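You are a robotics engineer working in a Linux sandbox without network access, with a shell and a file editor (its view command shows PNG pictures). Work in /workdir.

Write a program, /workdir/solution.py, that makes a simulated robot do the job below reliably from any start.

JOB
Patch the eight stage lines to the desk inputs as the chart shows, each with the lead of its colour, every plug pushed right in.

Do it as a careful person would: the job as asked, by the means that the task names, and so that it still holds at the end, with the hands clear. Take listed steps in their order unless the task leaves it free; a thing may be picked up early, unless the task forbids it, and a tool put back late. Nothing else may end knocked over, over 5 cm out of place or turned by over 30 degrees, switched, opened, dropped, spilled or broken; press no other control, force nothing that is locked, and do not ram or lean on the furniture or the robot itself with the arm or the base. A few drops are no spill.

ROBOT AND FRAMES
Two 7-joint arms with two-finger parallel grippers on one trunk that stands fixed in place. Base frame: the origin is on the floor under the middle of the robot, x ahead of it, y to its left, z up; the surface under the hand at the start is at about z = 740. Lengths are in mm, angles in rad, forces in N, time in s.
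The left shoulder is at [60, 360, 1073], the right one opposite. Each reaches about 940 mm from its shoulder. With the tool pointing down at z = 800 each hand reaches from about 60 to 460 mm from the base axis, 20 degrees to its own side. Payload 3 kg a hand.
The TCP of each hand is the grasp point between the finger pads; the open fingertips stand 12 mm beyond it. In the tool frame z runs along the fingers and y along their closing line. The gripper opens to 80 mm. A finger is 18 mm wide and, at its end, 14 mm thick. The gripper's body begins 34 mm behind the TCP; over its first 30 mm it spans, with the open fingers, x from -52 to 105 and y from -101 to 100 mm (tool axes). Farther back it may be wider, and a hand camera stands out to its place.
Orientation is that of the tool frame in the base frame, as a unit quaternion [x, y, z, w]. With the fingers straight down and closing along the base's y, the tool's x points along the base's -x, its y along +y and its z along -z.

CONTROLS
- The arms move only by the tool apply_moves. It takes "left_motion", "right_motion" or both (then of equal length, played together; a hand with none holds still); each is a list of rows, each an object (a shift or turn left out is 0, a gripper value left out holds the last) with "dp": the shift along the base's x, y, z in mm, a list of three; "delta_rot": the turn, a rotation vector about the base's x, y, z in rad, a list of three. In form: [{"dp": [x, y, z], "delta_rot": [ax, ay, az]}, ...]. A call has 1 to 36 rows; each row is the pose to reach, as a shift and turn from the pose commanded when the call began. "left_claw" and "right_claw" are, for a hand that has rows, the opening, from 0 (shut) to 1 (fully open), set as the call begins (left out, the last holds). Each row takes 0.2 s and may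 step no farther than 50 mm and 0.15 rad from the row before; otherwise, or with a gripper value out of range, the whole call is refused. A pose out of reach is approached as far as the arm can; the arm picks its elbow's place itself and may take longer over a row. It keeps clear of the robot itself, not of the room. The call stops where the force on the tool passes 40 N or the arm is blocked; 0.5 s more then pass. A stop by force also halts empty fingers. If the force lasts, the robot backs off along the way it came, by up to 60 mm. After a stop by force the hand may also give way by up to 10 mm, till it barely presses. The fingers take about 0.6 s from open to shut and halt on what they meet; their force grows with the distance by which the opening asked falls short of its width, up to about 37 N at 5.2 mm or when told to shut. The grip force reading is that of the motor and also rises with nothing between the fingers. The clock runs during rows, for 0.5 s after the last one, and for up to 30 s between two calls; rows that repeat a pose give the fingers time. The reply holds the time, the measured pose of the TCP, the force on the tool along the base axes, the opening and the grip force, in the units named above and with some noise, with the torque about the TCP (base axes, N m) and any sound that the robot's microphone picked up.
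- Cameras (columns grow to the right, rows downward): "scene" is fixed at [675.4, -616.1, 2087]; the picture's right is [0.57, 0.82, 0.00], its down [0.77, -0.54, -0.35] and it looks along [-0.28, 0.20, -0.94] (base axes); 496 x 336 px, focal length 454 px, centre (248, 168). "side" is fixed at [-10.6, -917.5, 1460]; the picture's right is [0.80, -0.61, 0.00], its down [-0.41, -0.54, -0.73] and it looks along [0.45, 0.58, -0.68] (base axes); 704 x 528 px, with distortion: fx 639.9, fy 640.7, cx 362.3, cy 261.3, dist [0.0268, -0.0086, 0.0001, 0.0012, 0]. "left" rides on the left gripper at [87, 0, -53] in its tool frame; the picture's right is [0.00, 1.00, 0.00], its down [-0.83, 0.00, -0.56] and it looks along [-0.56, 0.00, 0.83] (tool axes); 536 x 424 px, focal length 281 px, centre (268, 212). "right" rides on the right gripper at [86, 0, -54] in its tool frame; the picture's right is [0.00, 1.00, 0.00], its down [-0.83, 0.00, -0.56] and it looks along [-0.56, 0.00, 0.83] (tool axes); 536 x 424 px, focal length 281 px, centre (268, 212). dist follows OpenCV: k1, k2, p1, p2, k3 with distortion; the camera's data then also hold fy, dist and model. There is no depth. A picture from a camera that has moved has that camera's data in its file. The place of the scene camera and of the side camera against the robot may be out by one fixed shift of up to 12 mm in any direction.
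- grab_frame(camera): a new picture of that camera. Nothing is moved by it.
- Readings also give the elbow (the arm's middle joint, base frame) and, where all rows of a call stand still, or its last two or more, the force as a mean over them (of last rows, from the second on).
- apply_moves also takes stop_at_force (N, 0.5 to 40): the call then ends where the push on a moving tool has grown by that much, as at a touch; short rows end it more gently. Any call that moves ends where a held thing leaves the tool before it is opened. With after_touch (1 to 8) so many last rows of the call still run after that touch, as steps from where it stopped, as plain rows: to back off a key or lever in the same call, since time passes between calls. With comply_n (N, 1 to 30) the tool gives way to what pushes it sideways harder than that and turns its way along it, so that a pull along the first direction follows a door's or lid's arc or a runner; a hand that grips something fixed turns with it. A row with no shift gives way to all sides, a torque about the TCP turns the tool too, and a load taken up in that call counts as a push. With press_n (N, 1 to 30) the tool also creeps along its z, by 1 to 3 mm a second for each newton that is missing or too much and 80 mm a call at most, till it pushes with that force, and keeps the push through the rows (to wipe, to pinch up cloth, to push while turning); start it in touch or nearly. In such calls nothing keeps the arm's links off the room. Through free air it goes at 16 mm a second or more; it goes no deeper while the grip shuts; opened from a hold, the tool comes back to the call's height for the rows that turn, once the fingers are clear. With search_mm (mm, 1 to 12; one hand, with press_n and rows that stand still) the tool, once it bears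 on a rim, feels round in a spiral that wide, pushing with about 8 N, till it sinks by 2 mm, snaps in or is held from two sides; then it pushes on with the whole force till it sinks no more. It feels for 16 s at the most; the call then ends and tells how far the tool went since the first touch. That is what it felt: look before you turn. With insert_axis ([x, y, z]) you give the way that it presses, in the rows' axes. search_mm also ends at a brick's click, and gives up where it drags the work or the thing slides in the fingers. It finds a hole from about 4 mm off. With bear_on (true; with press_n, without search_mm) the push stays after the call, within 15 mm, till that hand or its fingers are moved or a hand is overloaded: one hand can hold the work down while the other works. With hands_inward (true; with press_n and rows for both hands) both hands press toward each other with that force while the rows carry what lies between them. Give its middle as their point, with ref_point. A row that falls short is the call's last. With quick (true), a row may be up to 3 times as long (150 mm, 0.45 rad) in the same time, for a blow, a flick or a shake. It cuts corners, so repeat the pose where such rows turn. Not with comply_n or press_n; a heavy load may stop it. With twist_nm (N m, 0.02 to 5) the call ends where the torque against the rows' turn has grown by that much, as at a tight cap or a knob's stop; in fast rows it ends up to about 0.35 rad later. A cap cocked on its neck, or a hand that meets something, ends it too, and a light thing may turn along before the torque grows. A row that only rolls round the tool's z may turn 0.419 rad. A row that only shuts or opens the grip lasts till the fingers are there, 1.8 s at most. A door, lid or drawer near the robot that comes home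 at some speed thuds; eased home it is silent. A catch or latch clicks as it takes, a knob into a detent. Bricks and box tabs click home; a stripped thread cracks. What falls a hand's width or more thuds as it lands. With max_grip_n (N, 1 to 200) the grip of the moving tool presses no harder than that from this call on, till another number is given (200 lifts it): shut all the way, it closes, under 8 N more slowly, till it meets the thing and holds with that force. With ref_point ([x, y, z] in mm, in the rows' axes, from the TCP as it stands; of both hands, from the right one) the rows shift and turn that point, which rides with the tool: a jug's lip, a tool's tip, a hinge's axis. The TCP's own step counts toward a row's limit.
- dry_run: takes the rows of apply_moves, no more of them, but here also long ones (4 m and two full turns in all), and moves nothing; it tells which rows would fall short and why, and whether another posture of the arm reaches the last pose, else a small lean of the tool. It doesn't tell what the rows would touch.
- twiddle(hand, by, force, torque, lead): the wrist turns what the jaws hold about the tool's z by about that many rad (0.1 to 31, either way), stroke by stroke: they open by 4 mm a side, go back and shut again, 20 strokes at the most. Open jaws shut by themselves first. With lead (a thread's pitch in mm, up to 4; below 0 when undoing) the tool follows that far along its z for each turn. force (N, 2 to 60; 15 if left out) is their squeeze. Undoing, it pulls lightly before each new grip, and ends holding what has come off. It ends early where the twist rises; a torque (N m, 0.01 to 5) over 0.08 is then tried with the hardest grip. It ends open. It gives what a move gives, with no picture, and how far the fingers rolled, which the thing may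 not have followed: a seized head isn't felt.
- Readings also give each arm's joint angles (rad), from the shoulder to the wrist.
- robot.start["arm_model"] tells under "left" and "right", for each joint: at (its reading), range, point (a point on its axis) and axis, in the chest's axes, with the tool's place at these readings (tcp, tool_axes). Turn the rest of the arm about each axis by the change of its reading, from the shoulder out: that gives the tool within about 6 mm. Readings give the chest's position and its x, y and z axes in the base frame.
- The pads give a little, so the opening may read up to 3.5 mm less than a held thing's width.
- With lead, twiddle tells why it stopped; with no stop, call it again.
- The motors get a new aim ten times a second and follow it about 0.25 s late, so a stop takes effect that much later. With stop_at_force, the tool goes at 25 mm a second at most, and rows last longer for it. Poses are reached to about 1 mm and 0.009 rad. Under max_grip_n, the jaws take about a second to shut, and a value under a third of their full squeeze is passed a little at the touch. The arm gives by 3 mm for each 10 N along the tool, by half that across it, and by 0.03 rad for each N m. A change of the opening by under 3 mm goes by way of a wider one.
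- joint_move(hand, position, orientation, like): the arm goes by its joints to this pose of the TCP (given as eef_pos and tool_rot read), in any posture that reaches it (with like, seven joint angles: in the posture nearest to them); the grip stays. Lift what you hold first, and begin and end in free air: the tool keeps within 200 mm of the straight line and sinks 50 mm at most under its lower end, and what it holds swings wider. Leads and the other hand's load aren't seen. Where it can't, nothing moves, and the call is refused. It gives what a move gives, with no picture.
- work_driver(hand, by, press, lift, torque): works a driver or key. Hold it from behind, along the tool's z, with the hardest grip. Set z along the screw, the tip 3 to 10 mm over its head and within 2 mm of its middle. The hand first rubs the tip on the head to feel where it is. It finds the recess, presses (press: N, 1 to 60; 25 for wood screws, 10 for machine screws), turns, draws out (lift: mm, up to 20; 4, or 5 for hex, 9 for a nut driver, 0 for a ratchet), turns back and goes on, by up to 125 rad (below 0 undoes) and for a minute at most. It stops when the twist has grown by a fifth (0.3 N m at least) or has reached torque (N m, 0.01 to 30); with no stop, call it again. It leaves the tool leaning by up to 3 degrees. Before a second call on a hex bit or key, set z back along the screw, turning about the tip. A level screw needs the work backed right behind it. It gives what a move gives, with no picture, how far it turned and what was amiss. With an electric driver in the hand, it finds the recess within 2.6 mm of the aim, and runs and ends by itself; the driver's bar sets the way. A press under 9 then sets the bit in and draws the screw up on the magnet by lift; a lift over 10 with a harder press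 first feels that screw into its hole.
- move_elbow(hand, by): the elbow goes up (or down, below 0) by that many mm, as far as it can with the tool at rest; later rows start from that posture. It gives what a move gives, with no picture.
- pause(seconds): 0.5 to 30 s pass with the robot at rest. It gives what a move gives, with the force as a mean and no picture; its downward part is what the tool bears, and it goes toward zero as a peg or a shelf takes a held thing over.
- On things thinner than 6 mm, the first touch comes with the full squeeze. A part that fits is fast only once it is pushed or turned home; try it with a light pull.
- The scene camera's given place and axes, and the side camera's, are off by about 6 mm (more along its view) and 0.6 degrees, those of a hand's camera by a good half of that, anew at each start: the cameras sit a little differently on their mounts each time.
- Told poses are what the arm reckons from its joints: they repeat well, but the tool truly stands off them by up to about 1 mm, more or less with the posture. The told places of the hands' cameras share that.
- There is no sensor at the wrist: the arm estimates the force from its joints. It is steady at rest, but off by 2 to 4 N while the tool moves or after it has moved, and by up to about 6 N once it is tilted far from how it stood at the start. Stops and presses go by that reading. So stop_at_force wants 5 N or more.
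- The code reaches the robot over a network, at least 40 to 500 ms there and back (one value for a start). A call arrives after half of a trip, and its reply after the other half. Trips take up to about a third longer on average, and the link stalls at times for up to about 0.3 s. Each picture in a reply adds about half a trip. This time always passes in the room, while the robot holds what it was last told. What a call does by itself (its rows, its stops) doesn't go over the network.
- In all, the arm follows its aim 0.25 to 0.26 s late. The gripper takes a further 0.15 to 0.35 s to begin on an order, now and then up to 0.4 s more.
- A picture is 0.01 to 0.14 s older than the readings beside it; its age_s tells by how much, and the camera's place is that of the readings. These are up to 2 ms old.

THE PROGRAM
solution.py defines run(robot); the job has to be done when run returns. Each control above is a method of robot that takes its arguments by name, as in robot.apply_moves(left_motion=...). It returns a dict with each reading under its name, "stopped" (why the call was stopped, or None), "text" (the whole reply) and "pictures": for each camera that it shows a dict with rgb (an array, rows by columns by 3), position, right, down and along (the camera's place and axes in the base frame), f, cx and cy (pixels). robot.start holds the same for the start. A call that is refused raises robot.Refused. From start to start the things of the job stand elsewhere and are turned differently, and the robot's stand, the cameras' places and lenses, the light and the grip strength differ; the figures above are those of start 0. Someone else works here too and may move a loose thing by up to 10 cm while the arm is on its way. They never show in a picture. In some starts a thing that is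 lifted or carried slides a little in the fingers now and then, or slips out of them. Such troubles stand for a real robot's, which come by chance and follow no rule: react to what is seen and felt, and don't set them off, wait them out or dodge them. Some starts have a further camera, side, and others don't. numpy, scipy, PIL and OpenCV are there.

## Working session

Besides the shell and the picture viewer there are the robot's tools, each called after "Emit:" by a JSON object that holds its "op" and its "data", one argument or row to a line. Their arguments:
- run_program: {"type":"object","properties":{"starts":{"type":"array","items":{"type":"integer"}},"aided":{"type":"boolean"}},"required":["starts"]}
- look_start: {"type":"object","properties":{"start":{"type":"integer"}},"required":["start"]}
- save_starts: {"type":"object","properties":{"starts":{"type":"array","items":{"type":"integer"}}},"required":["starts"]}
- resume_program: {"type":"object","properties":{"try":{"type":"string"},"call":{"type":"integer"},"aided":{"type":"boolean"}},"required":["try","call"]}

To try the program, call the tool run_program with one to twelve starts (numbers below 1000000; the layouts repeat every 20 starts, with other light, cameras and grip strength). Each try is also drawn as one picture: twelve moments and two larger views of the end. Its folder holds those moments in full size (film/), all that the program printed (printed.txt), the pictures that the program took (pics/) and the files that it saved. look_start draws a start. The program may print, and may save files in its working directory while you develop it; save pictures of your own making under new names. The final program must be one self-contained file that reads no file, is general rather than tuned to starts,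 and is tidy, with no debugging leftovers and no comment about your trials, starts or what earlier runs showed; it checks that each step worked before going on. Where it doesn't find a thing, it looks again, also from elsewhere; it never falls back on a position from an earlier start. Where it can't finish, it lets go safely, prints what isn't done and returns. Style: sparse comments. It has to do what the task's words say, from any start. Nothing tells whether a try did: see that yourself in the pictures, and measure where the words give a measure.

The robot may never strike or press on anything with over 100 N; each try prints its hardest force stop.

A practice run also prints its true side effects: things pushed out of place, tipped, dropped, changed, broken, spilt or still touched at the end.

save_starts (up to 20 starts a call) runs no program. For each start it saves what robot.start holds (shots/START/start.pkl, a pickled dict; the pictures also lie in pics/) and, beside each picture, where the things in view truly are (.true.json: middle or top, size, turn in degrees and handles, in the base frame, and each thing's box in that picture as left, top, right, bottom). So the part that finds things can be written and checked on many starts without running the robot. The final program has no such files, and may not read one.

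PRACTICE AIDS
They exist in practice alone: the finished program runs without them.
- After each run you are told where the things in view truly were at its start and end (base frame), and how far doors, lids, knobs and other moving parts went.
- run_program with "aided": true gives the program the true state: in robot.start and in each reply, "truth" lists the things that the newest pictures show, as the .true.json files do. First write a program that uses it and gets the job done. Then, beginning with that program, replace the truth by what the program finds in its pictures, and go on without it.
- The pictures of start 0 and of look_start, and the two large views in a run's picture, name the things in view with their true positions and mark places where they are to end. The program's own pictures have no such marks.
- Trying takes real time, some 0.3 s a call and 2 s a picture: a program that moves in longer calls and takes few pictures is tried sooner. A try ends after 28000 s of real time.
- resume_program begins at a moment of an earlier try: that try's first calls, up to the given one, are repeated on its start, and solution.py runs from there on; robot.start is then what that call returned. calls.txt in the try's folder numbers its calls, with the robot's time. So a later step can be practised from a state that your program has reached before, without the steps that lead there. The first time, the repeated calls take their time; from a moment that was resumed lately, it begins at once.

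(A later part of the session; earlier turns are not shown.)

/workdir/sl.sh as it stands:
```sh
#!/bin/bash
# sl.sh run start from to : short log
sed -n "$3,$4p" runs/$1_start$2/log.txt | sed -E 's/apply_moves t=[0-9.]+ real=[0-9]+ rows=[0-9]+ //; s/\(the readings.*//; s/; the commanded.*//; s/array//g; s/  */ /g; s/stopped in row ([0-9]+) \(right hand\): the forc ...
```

View /workdir/tmp/o.png

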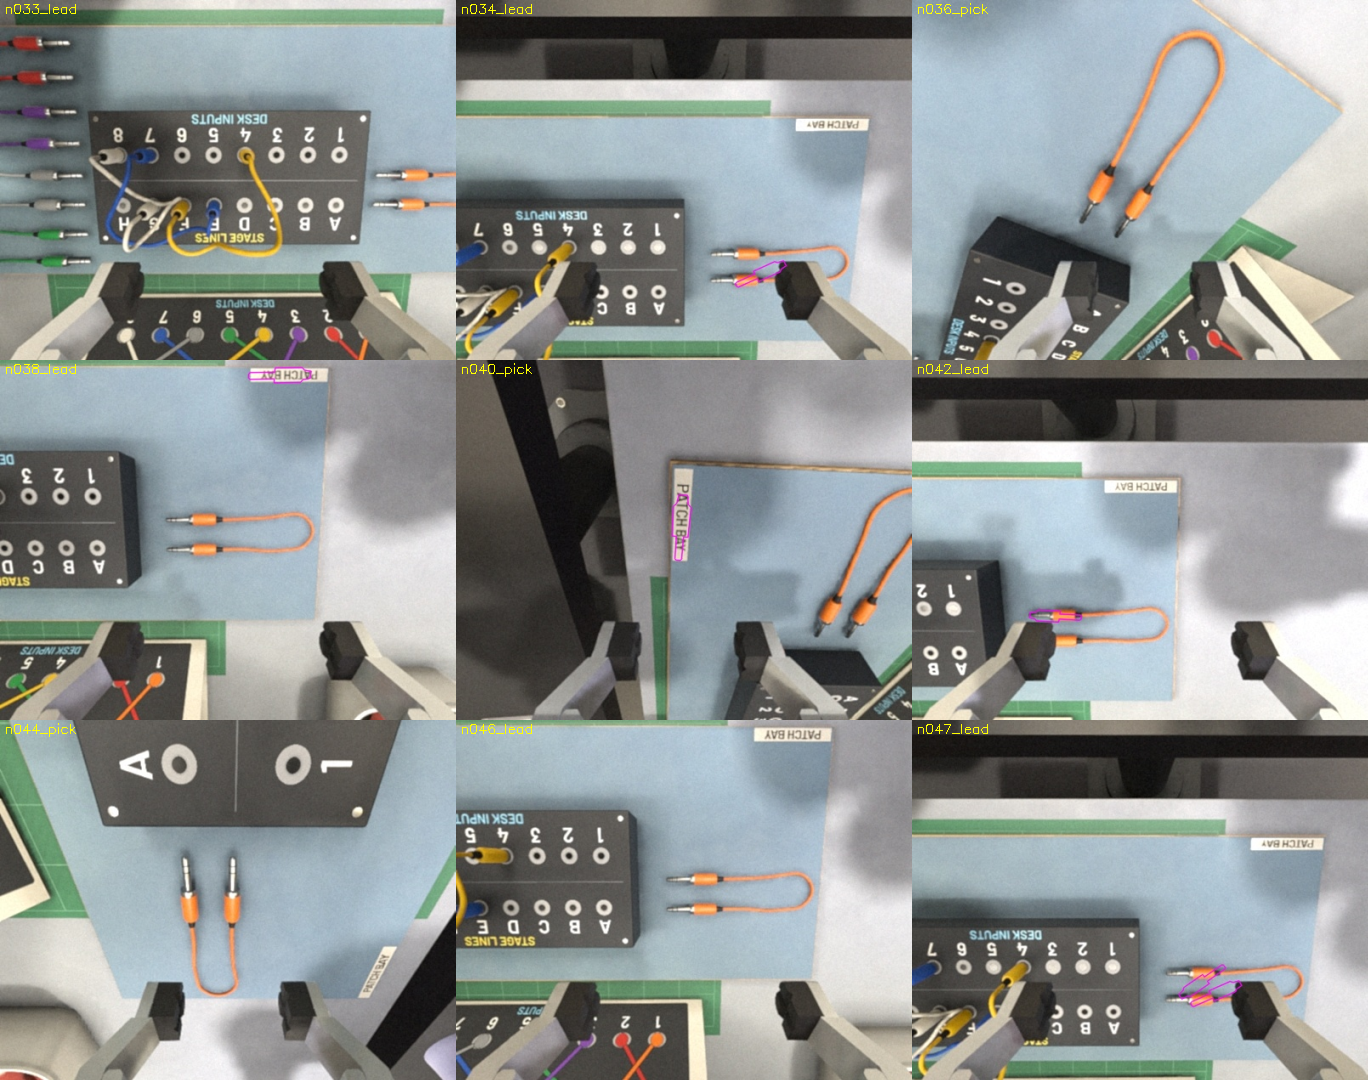

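```bash
cd /workdir && Q=1 W=230 ./sl.sh 022 52 843 873; echo; W=170 ./sl.sh 022 55 172 352 | grep -vE '^ box|_side|dry every|^at wall|^upright|^hanging|^laid'
```

```text
 #653 p=[-85.1 150. 170.2] F=[0.7, 0.0, 0.2] w=80.0 q=[0.4, 0.1, 0.3, 2.2, 0.3, 1.2, 0.6]
 box 0.89 0.61 [1.1 -0.7 0. ] 0.01
n149_lead []
 #655 p=[-85.2 -98.9 170.2] F=[2.7, -3.0, -0.6] w=80.0 q=[0.2, -0.3, 0.1, 2.6, 0.1, 1.2, 0.2]
 box 1.0 0.69 [0.8 0.3 0. ] -0.01
n150_lead [('grey', ([1., -236., -41.]), 'hd', 90, 'sl', 0, 0.55)]
 #657 p=[1. -241.5 170.8] F=[0.9, 0.0, -0.3] w=42.0 q=[0.0, -0.3, -0.2, 2.7, -0.0, 0.7, -0.4]
 #658 p=[0.4 -241.9 79.7] F=[0.6, -2.2, 1.3] w=42.0 q=[0.1, -0.0, -0.2, 2.8, 0.1, 0.3, -0.4]
n151_side []
 #660 p=[0.7 -240.8 79.5] F=[1.7, -1.1, 0.3] w=42.0 q=[0.1, -0.0, -0.2, 2.7, -0.0, 0.5, -1.7]
n152_pick [('grey', ([0., -234., -41.]), 'hd', 90, 'sl', -1, 0.5)]
 #662 dry every row is in reach
grip 0.0 [0. -240.5 -35.5] [89.5 -1. 0. 0. 1.2 42. ] 0
 #663 p=[0.4 -239.7 -22.4] F=[-0.7, 0.4, 0.9] w=42.0 q=[0.0, 0.3, -0.1, 2.7, 0.3, 0.2, -1.9] stop4 F
n153_TROUBLE [] the hand met something above the plug
 #665 p=[-0.2 -240.5 -22.3] F=[-1.5, -2.0, 0.6] w=26.0 q=[0.0, 0.3, -0.1, 2.7, 0.3, 0.2, -1.9]
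 #666 p=[-0.5 -240.6 169.9] F=[2.2, -1.2, -0.4] w=26.0 q=[0.1, -0.3, -0.2, 2.7, -0.1, 0.8, -1.6]
 #667 p=[39.4 -236.5 170.3] F=[1.7, -3.3, 0.6] w=80.0 q=[-0.0, 0.1, -0.0, 2.2, -0.0, 1.3, -0.1]
 box 0.52 0.84 [0.2 0.3 0. ] 0.06
n154_lead [('grey', ([-0., -235., -41.]), 'hd', 90, 'sl', -1, 0.52)]
 #669 p=[-1. -243.1 169.8] F=[3.1, -1.0, -0.3] w=42.0 q=[-0.0, -0.3, -0.1, 2.7, 0.0, 0.6, -0.4]
 #670 p=[-1.4 -242.8 79.7] F=[1.1, -0.3, 0.8] w=42.0 q=[-0.0, -0.1, -0.1, 2.8, 0.1, 0.3, -0.5]
n155_side []
 #672 p=[-0.6 -242.4 79.5] F=[0.0, -1.1, -0.3] w=42.0 q=[0.0, -0.0, -0.2, 2.7, -0.0, 0.5, -1.7]
n156_pick [('grey', ([0., -234., -41.]), 'hd', 90, 'sl', -1, 0.51)]
 #674 dry every row is in reach
grip 0.0 [-0. -240.6 -35.6] [89.6 -0.7 0. 0. 1.2 42. ] 0
 #675 p=[-1. -241.9 -22.8] F=[0.5, -0.5, 1.3] w=42.0 q=[-0.0, 0.3, -0.1, 2.7, 0.2, 0.2, -1.9] stop4 F
n157_TROUBLE [] the hand met something above the plug
 #677 p=[-1.1 -241. -22.9] F=[1.0, -1.9, 0.7] w=26.0 q=[-0.0, 0.3, -0.1, 2.7, 0.2, 0.2, -1.9]
 #678 p=[-1.1 -241.2 169.5] F=[0.4, 0.9, -0.7] w=26.0 q=[0.0, -0.3, -0.2, 2.7, -0.1, 0.8, -1.7]

 #142 p=[-116.6 239.7 360. ] F=[-1.4, -1.7, -0.7] w=13.1
 #143 p=[-119.1 347. 360.3] F=[-1.3, -1.7, 0.3] w=13.1
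 #144 p=[-119.4 77.3 94.9] F=[-3.2, -0.8, 0.2] w=13.1
 #145 p=[-130.2 56.8 25.1] F=[-2.1, -1.4, -0.3] w=13.1
 #146 p=[-79.2 56.4 46.9] F=[-3.1, -0.9, 2.0] w=13.3
 #147 p=[-84.5 56.7 46.6] F=[-0.1, 0.5, -0.5] w=12.8
 #149 p=[-26.8 16.9 80.1] F=[-2.6, -2.4, -0.8] w=12.8
 #150 p=[-27.8 16. 84.4] F=[-0.8, 0.3, -0.3] w=12.8
n022_held [('yellow', '', 'hd', 0, 'sl', -88, 0.46)] [2.8 -0.8 58.6] -2.0
 #152 p=[-25.3 15.1 65.8] F=[-0.5, 0.7, 0.8] w=12.8
 #153 p=[-25.5 14.8 58.5] F=[-2.0, -0.6, 1.3] w=12.8 stop1 F
entered 0.2
 #154 p=[-25.9 15.7 74.5] F=[0.0, 0.1, -0.2] w=12.8
n023_held [('yellow', '', 'hd', 0, 'sl', -88, 0.48)] [2.7 -0.8 58.5] -1.7
 #156 p=[-25.9 15.3 65.6] F=[-2.1, -1.9, 1.0] w=12.8
 #157 p=[-26.2 15.8 57.3] F=[-2.9, -0.9, 0.9] w=12.8 stop1 F
entered 1.2
 #158 p=[-26.5 14.9 74.4] F=[-1.6, 0.5, -0.9] w=12.8
n024_held [('yellow', '', 'hd', 0, 'sl', -89, 0.46)] [3.4 -0.9 57.4] -0.8
 #160 p=[-25.5 13.3 64.9] F=[-1.3, 0.3, 0.6] w=12.8
 #161 p=[-25.2 12.8 58.6] F=[-0.4, -1.4, 3.1] w=12.8 stop1 F
entered -1.2
 #162 p=[-26.7 16.7 28.9] F=[-1.2, 0.8, 1.1] w=12.8 the right tool went since the first touch: [-1.2, 3.4, -29.7] heard: snap stopped in row 3 (right hand): it sank and b
 #163 p=[-26.6 16.8 28.8] F=[-6.7, 0.3, 24.3] w=12.8
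pushed True [0.5 0.1 28.6] [-6.7, 0.3, 24.3]
in 4 True
 #164 p=[-26.6 16.9 28.9] F=[-1.7, -0.1, 1.9] w=19.8
 #165 p=[-30.7 26.9 73. ] F=[-1.5, -0.7, 0.1] w=19.8
 #166 p=[-30.5 27.9 169.8] F=[-1.2, -0.1, 0.9] w=19.8
 #167 p=[-69.9 27.1 279.7] F=[-1.6, -0.6, 0.5] w=19.8
 #168 joint_move t=453.2 real=1050 rows=0 p=[-69.7 28. 279.8] F=[-1.6, -0.1, 1.1] w=19.8
 #169 p=[-90.3 127.4 169.9] F=[-1.4, -0.2, 0.8] w=79.9
n025_partner [('yellow', ([-130., 171., -26.]), 'hd', 121, 'sl', 19, 0.66)]
 #171 p=[-128. 167.4 170.3] F=[-1.4, -0.7, -0.1] w=41.9
 #172 p=[-128.5 167.7 95. ] F=[0.0, -1.8, 1.5] w=41.9
 #174 p=[-128.1 167.9 94.9] F=[-1.3, -0.3, 1.9] w=41.9
n027_pick [('yellow', ([-130., 172., -32.]), 'hd', 122, 'sl', 16, 0.64)]
grip 0.0 [-127.2 168.2 -26.1] [121.9 15.8 0. 0. 0. 42. ] 0
 #177 p=[-127.4 168.5 -26. ] F=[-0.3, -0.5, 1.6] w=41.9
 #178 p=[-127.4 168.4 -25.8] F=[-0.6, -0.3, 2.0] w=13.0
 #179 p=[-127.3 167.8 3.6] F=[-2.3, -0.2, 0.3] w=13.0
 #180 p=[-135.3 131.5 154.6] F=[-0.2, -0.3, -1.0] w=13.0
 #181 p=[-135.3 56.8 100.3] F=[-2.3, -0.6, -1.6] w=13.0
 #182 p=[-130.8 57.2 24.6] F=[-3.3, -0.5, 0.2] w=13.0
 #183 p=[-80. 57. 46.8] F=[-3.0, 0.2, 0.9] w=13.3
 #184 p=[-85. 56.8 47. ] F=[-1.9, -0.5, 0.3] w=12.8
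 #186 p=[27.6 -51.1 144.6] F=[-2.4, 0.6, -0.6] w=12.8
 #187 p=[28.6 -51. 83.4] F=[-0.9, -1.0, 1.3] w=12.8
n028_held [('yellow', '', 'hd', 0, 'sl', -88, 0.39)] [2.6 -0.9 59. ] -1.7
 #189 p=[26.5 -49.6 66.2] F=[-1.0, -1.8, 0.7] w=12.8
 #190 p=[27. -49.6 58.6] F=[-1.2, 0.1, 2.5] w=12.8 stop1 F
entered 0.5
 #191 p=[26.5 -49.3 75. ] F=[-1.4, -0.4, -1.1] w=12.8
n029_held [('yellow', '', 'hd', 0, 'sl', -90, 0.4)] [0.9 -1.3 58.7] -0.4
 #193 p=[26.2 -49.3 65.5] F=[-0.4, -0.1, 1.0] w=12.8
 #194 p=[26.7 -50.2 57.7] F=[0.1, -1.8, 0.5] w=12.8 stop1 F
entered 1.0
 #195 p=[25.7 -49.3 74. ] F=[0.2, 0.7, -0.9] w=12.8
n030_held [('yellow', '', 'hd', -180, 'sl', -86, 0.25)] [0.7 -1.6 57.9] 3.9
 #197 p=[25.7 -45.2 64. ] F=[-2.0, -1.9, 2.4] w=12.8
 #198 p=[26.8 -45.2 57.4] F=[0.8, 0.0, 0.9] w=12.8 stop1 F
entered 0.3
 #199 p=[28.5 -47.5 41.8] F=[-0.6, -2.1, 2.0] w=12.8 the right tool went since the first touch: [1.8, -2.0, -15.3] stopped in row 3 (right hand): it sank and bears again,
 #200 p=[28.7 -48.1 36.1] F=[-0.1, -3.2, -4.1] w=12.8 stop5 F
pushed False [-0.9 -0.2 21.6] [-0.1, -3.2, -4.1]
n031_blocked []
 #202 p=[28.7 -47.1 90.5] F=[-0.2, -0.6, -0.8] w=12.8
 #203 p=[28.2 -50.1 147.7] F=[-0.6, 0.2, 0.8] w=12.8
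 #204 p=[27.8 -50. 86.8] F=[-0.5, -1.4, 0.6] w=12.8
n032_held [('yellow', '', 'hd', -180, 'sl', -85, 0.32)] [-4.7 -1. 63.8] 5.1
 #206 p=[26.2 -50. 73.7] F=[-1.2, -1.3, 0.9] w=12.8
 #207 p=[26.4 -49.6 61.4] F=[-1.6, 0.0, 3.6] w=12.8 stop1 F
entered 2.5
 #208 p=[25.4 -51.4 79.5] F=[-1.1, -1.7, 0.4] w=12.8
n033_held [('yellow', '', 'hd', -180, 'sl', -86, 0.22)] [-2.3 -0.7 61.3] 4.1
 #210 p=[25.2 -49.5 68. ] F=[-1.6, 0.3, 1.9] w=12.8
 #211 p=[25.8 -49.6 61.2] F=[-0.9, -1.6, 2.3] w=12.8 stop1 F
entered 0.1
 #212 p=[24.1 -49.2 76.8] F=[-1.1, -0.4, -1.2] w=12.8
n034_held [('yellow', '', 'hd', -180, 'sl', -86, 0.2)] [-2.4 -0.6 61.3] 3.5
 #214 p=[25.1 -49.5 68.1] F=[-2.3, 0.5, 0.1] w=12.8
 #215 p=[25.4 -49.5 61.2] F=[-2.6, -0.8, 3.0] w=12.8 stop1 F
entered 0.1
 #216 p=[23.4 -55.1 58.8] F=[5.1, -1.4, 9.2] w=12.8 the right tool went since the first touch: [-2.1, -5.4, -2.2]
 #217 p=[20.8 -55.2 73.3] F=[0.1, -2.3, 0.5] w=12.8
n035_held [('yellow', '', 'hd', -180, 'sl', -89, 0.27)] [-0.4 -0.9 64.1] 0.7
 #219 p=[26.6 -50.4 71.3] F=[-0.8, -1.1, 0.9] w=12.8
 #220 p=[27. -50.7 58.1] F=[0.4, -0.5, 1.1] w=12.8 stop1 F
entered 6.0
 #221 p=[31.8 -53.9 50.4] F=[1.5, 3.6, 5.6] w=12.8 the right tool went since the first touch: [4.6, -3.4, -7.1]
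 #222 p=[30.4 -55.8 76. ] F=[-1.6, -0.9, -0.7] w=12.8
n036_TROUBLE [] the plug does not find its jack
 #224 p=[30. -55.8 101.2] F=[-1.5, -0.6, -1.4] w=12.8
 #225 p=[-124. -5.7 100.8] F=[-0.5, 0.4, -0.1] w=12.8
 #226 p=[-124.3 -5.2 21.5] F=[-1.8, -0.8, 0.9] w=12.8
 #227 p=[-124.7 -5.2 21. ] F=[-1.6, 0.3, 2.4] w=25.7
 #228 p=[-125.2 -5.7 170.8] F=[-1.4, -0.5, 0.4] w=25.7
 #229 p=[-89.9 127.4 170.5] F=[-1.3, -1.0, -0.3] w=79.9
n037_partner [('yellow', ([-105., -14., -27.]), 'hd', 109, 'sl', 23, 0.63)]
 #231 p=[-105.4 -18.1 170.8] F=[-0.3, -0.5, 0.7] w=41.9
 #232 p=[-105.8 -17.8 95.7] F=[0.5, -2.1, 1.2] w=41.9
 #234 p=[-105.8 -17.5 96. ] F=[-1.5, 0.1, 1.0] w=41.9
n039_pick [('yellow', ([-105., -14., -28.]), 'hd', 109, 'sl', 21, 0.62)]
grip 6.0 [-105.9 -17.3 -19.7] [108.9 27.3 -21. 0. 2.5 21. ] 1
 #237 p=[-106.5 -16.9 -16.8] F=[-1.4, -2.4, 2.9] w=20.9 stop7 F
 #238 p=[-106.7 -16.6 -16.5] F=[-0.8, -0.7, 1.6] w=0.0
n040_TROUBLE [] no plug between the fingers
 #240 p=[-106.8 -16.6 -16.5] F=[0.3, -1.9, 1.1] w=25.9
 #241 p=[-106.5 -16.1 169.8] F=[-1.1, -0.8, 1.3] w=25.9
 #242 p=[-89.5 127.9 170.1] F=[-2.2, -2.3, 0.2] w=79.9
n041_partner [('yellow', ([-106., -35., -40.]), 'hd', 89, 'sl', 4, 0.69)]
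 #244 p=[-107.5 -40.3 169.8] F=[-1.1, 1.3, -0.2] w=59.0
 #245 p=[-108.1 -40.6 82.8] F=[-0.9, 0.2, 0.5] w=43.9
 #247 p=[-107.9 -40.8 83. ] F=[-0.8, -1.1, 1.1] w=43.0
n043_pick [('yellow', ([-106., -32., -37.]), 'hd', 89, 'sl', 9, 0.56)]
grip 4.8 [-108.3 -37.7 -29.1] [89. 8.7 -14. 0. 2.8 21. ] 0
 #250 p=[-108.3 -37.3 -28.6] F=[-0.9, 0.1, 4.7] w=23.0
 #251 p=[-108.7 -37.7 -28.4] F=[0.4, -2.8, 4.5] w=16.4
n044_TROUBLE [] no plug between the fingers
 #253 p=[-109.3 -38. -28.2] F=[0.4, -0.9, 2.5] w=26.1
 #254 p=[-108.5 -37.3 169.5] F=[-1.3, 0.3, 1.6] w=26.1
PULL 4
 #255 p=[-28. 17.7 169.2] F=[-1.6, -2.4, 1.3] w=26.1
 #256 p=[-28.2 17.6 79.2] F=[-1.1, -0.8, 1.5] w=26.1
 #257 p=[-28.6 17.6 31.1] F=[-0.7, -0.3, 1.9] w=26.3
 #258 p=[-28.1 18. 31.3] F=[1.1, 0.9, 1.3] w=13.0
took 90 13.0
 #259 p=[-28.1 17.4 81.6] F=[-3.7, -0.1, 0.6] w=1.6 heard: pop
n045_TROUBLE [] no plug between the fingers
 #261 p=[-28.1 17.6 82.1] F=[-1.6, -1.5, 1.6] w=26.5
 #262 p=[-28.1 17.2 170. ] F=[-0.9, 0.8, 2.2] w=26.5
 #263 p=[-84.5 150.6 169.9] F=[-2.3, -0.9, -1.2] w=79.9
n046_lead [('yellow', ([-104., -18., -41.]), 'hd', 65, 'sl', 0, 0.67)]
 #265 p=[-109. -24.7 169.7] F=[-1.4, 0.7, 1.0] w=41.9
 #266 p=[-109.3 -24.3 83.4] F=[-1.4, -0.5, 1.1] w=41.9
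 #268 p=[-108.9 -24.5 83.8] F=[-2.0, -1.5, 1.9] w=41.9
n048_pick [('yellow', ([-104., -18., -41.]), 'hd', 63, 'sl', 2, 0.62)]
grip 8.9 [-108.8 -23.6 -31.9] [32.9 -10. -4. -30. 4.7 46. ] 0
 #271 p=[-108.9 -23.5 -31.6] F=[-0.8, -0.6, 1.8] w=46.1 stop5 F
 #272 p=[-109.3 -23. -31.5] F=[-2.1, -1.5, 2.1] w=18.5
n049_TROUBLE [] no plug between the fingers
 #274 p=[-109.3 -23.1 -31.4] F=[-2.2, -2.2, 0.9] w=25.6
 #275 p=[-109.3 -23. 169.6] F=[0.3, -0.2, -1.1] w=25.6
 #276 p=[-64.1 -18. 170.4] F=[-3.2, -0.4, 0.2] w=79.9
n050_lead [('yellow', ([-100., -15., -41.]), 'hd', 65, 'sl', 3, 0.63)]
 #278 p=[-104.5 -19.6 169.7] F=[-1.3, -0.9, 1.9] w=65.0
 #279 p=[-104.7 -19.1 84.9] F=[0.1, 1.7, 2.2] w=42.5
 #281 p=[-105.1 -19. 85.2] F=[-0.5, -0.8, -0.3] w=42.5
n052_pick [('yellow', ([-100., -15., -41.]), 'hd', 66, 'sl', -1, 0.61)]
no grip Grip(cost=np.float64(15.677941100135612), pos=([354.1, -241. , 766.4]), rot=([[-0.4, -0.9, 0.2],
 [-0.9, 0.4, -0.1],
```

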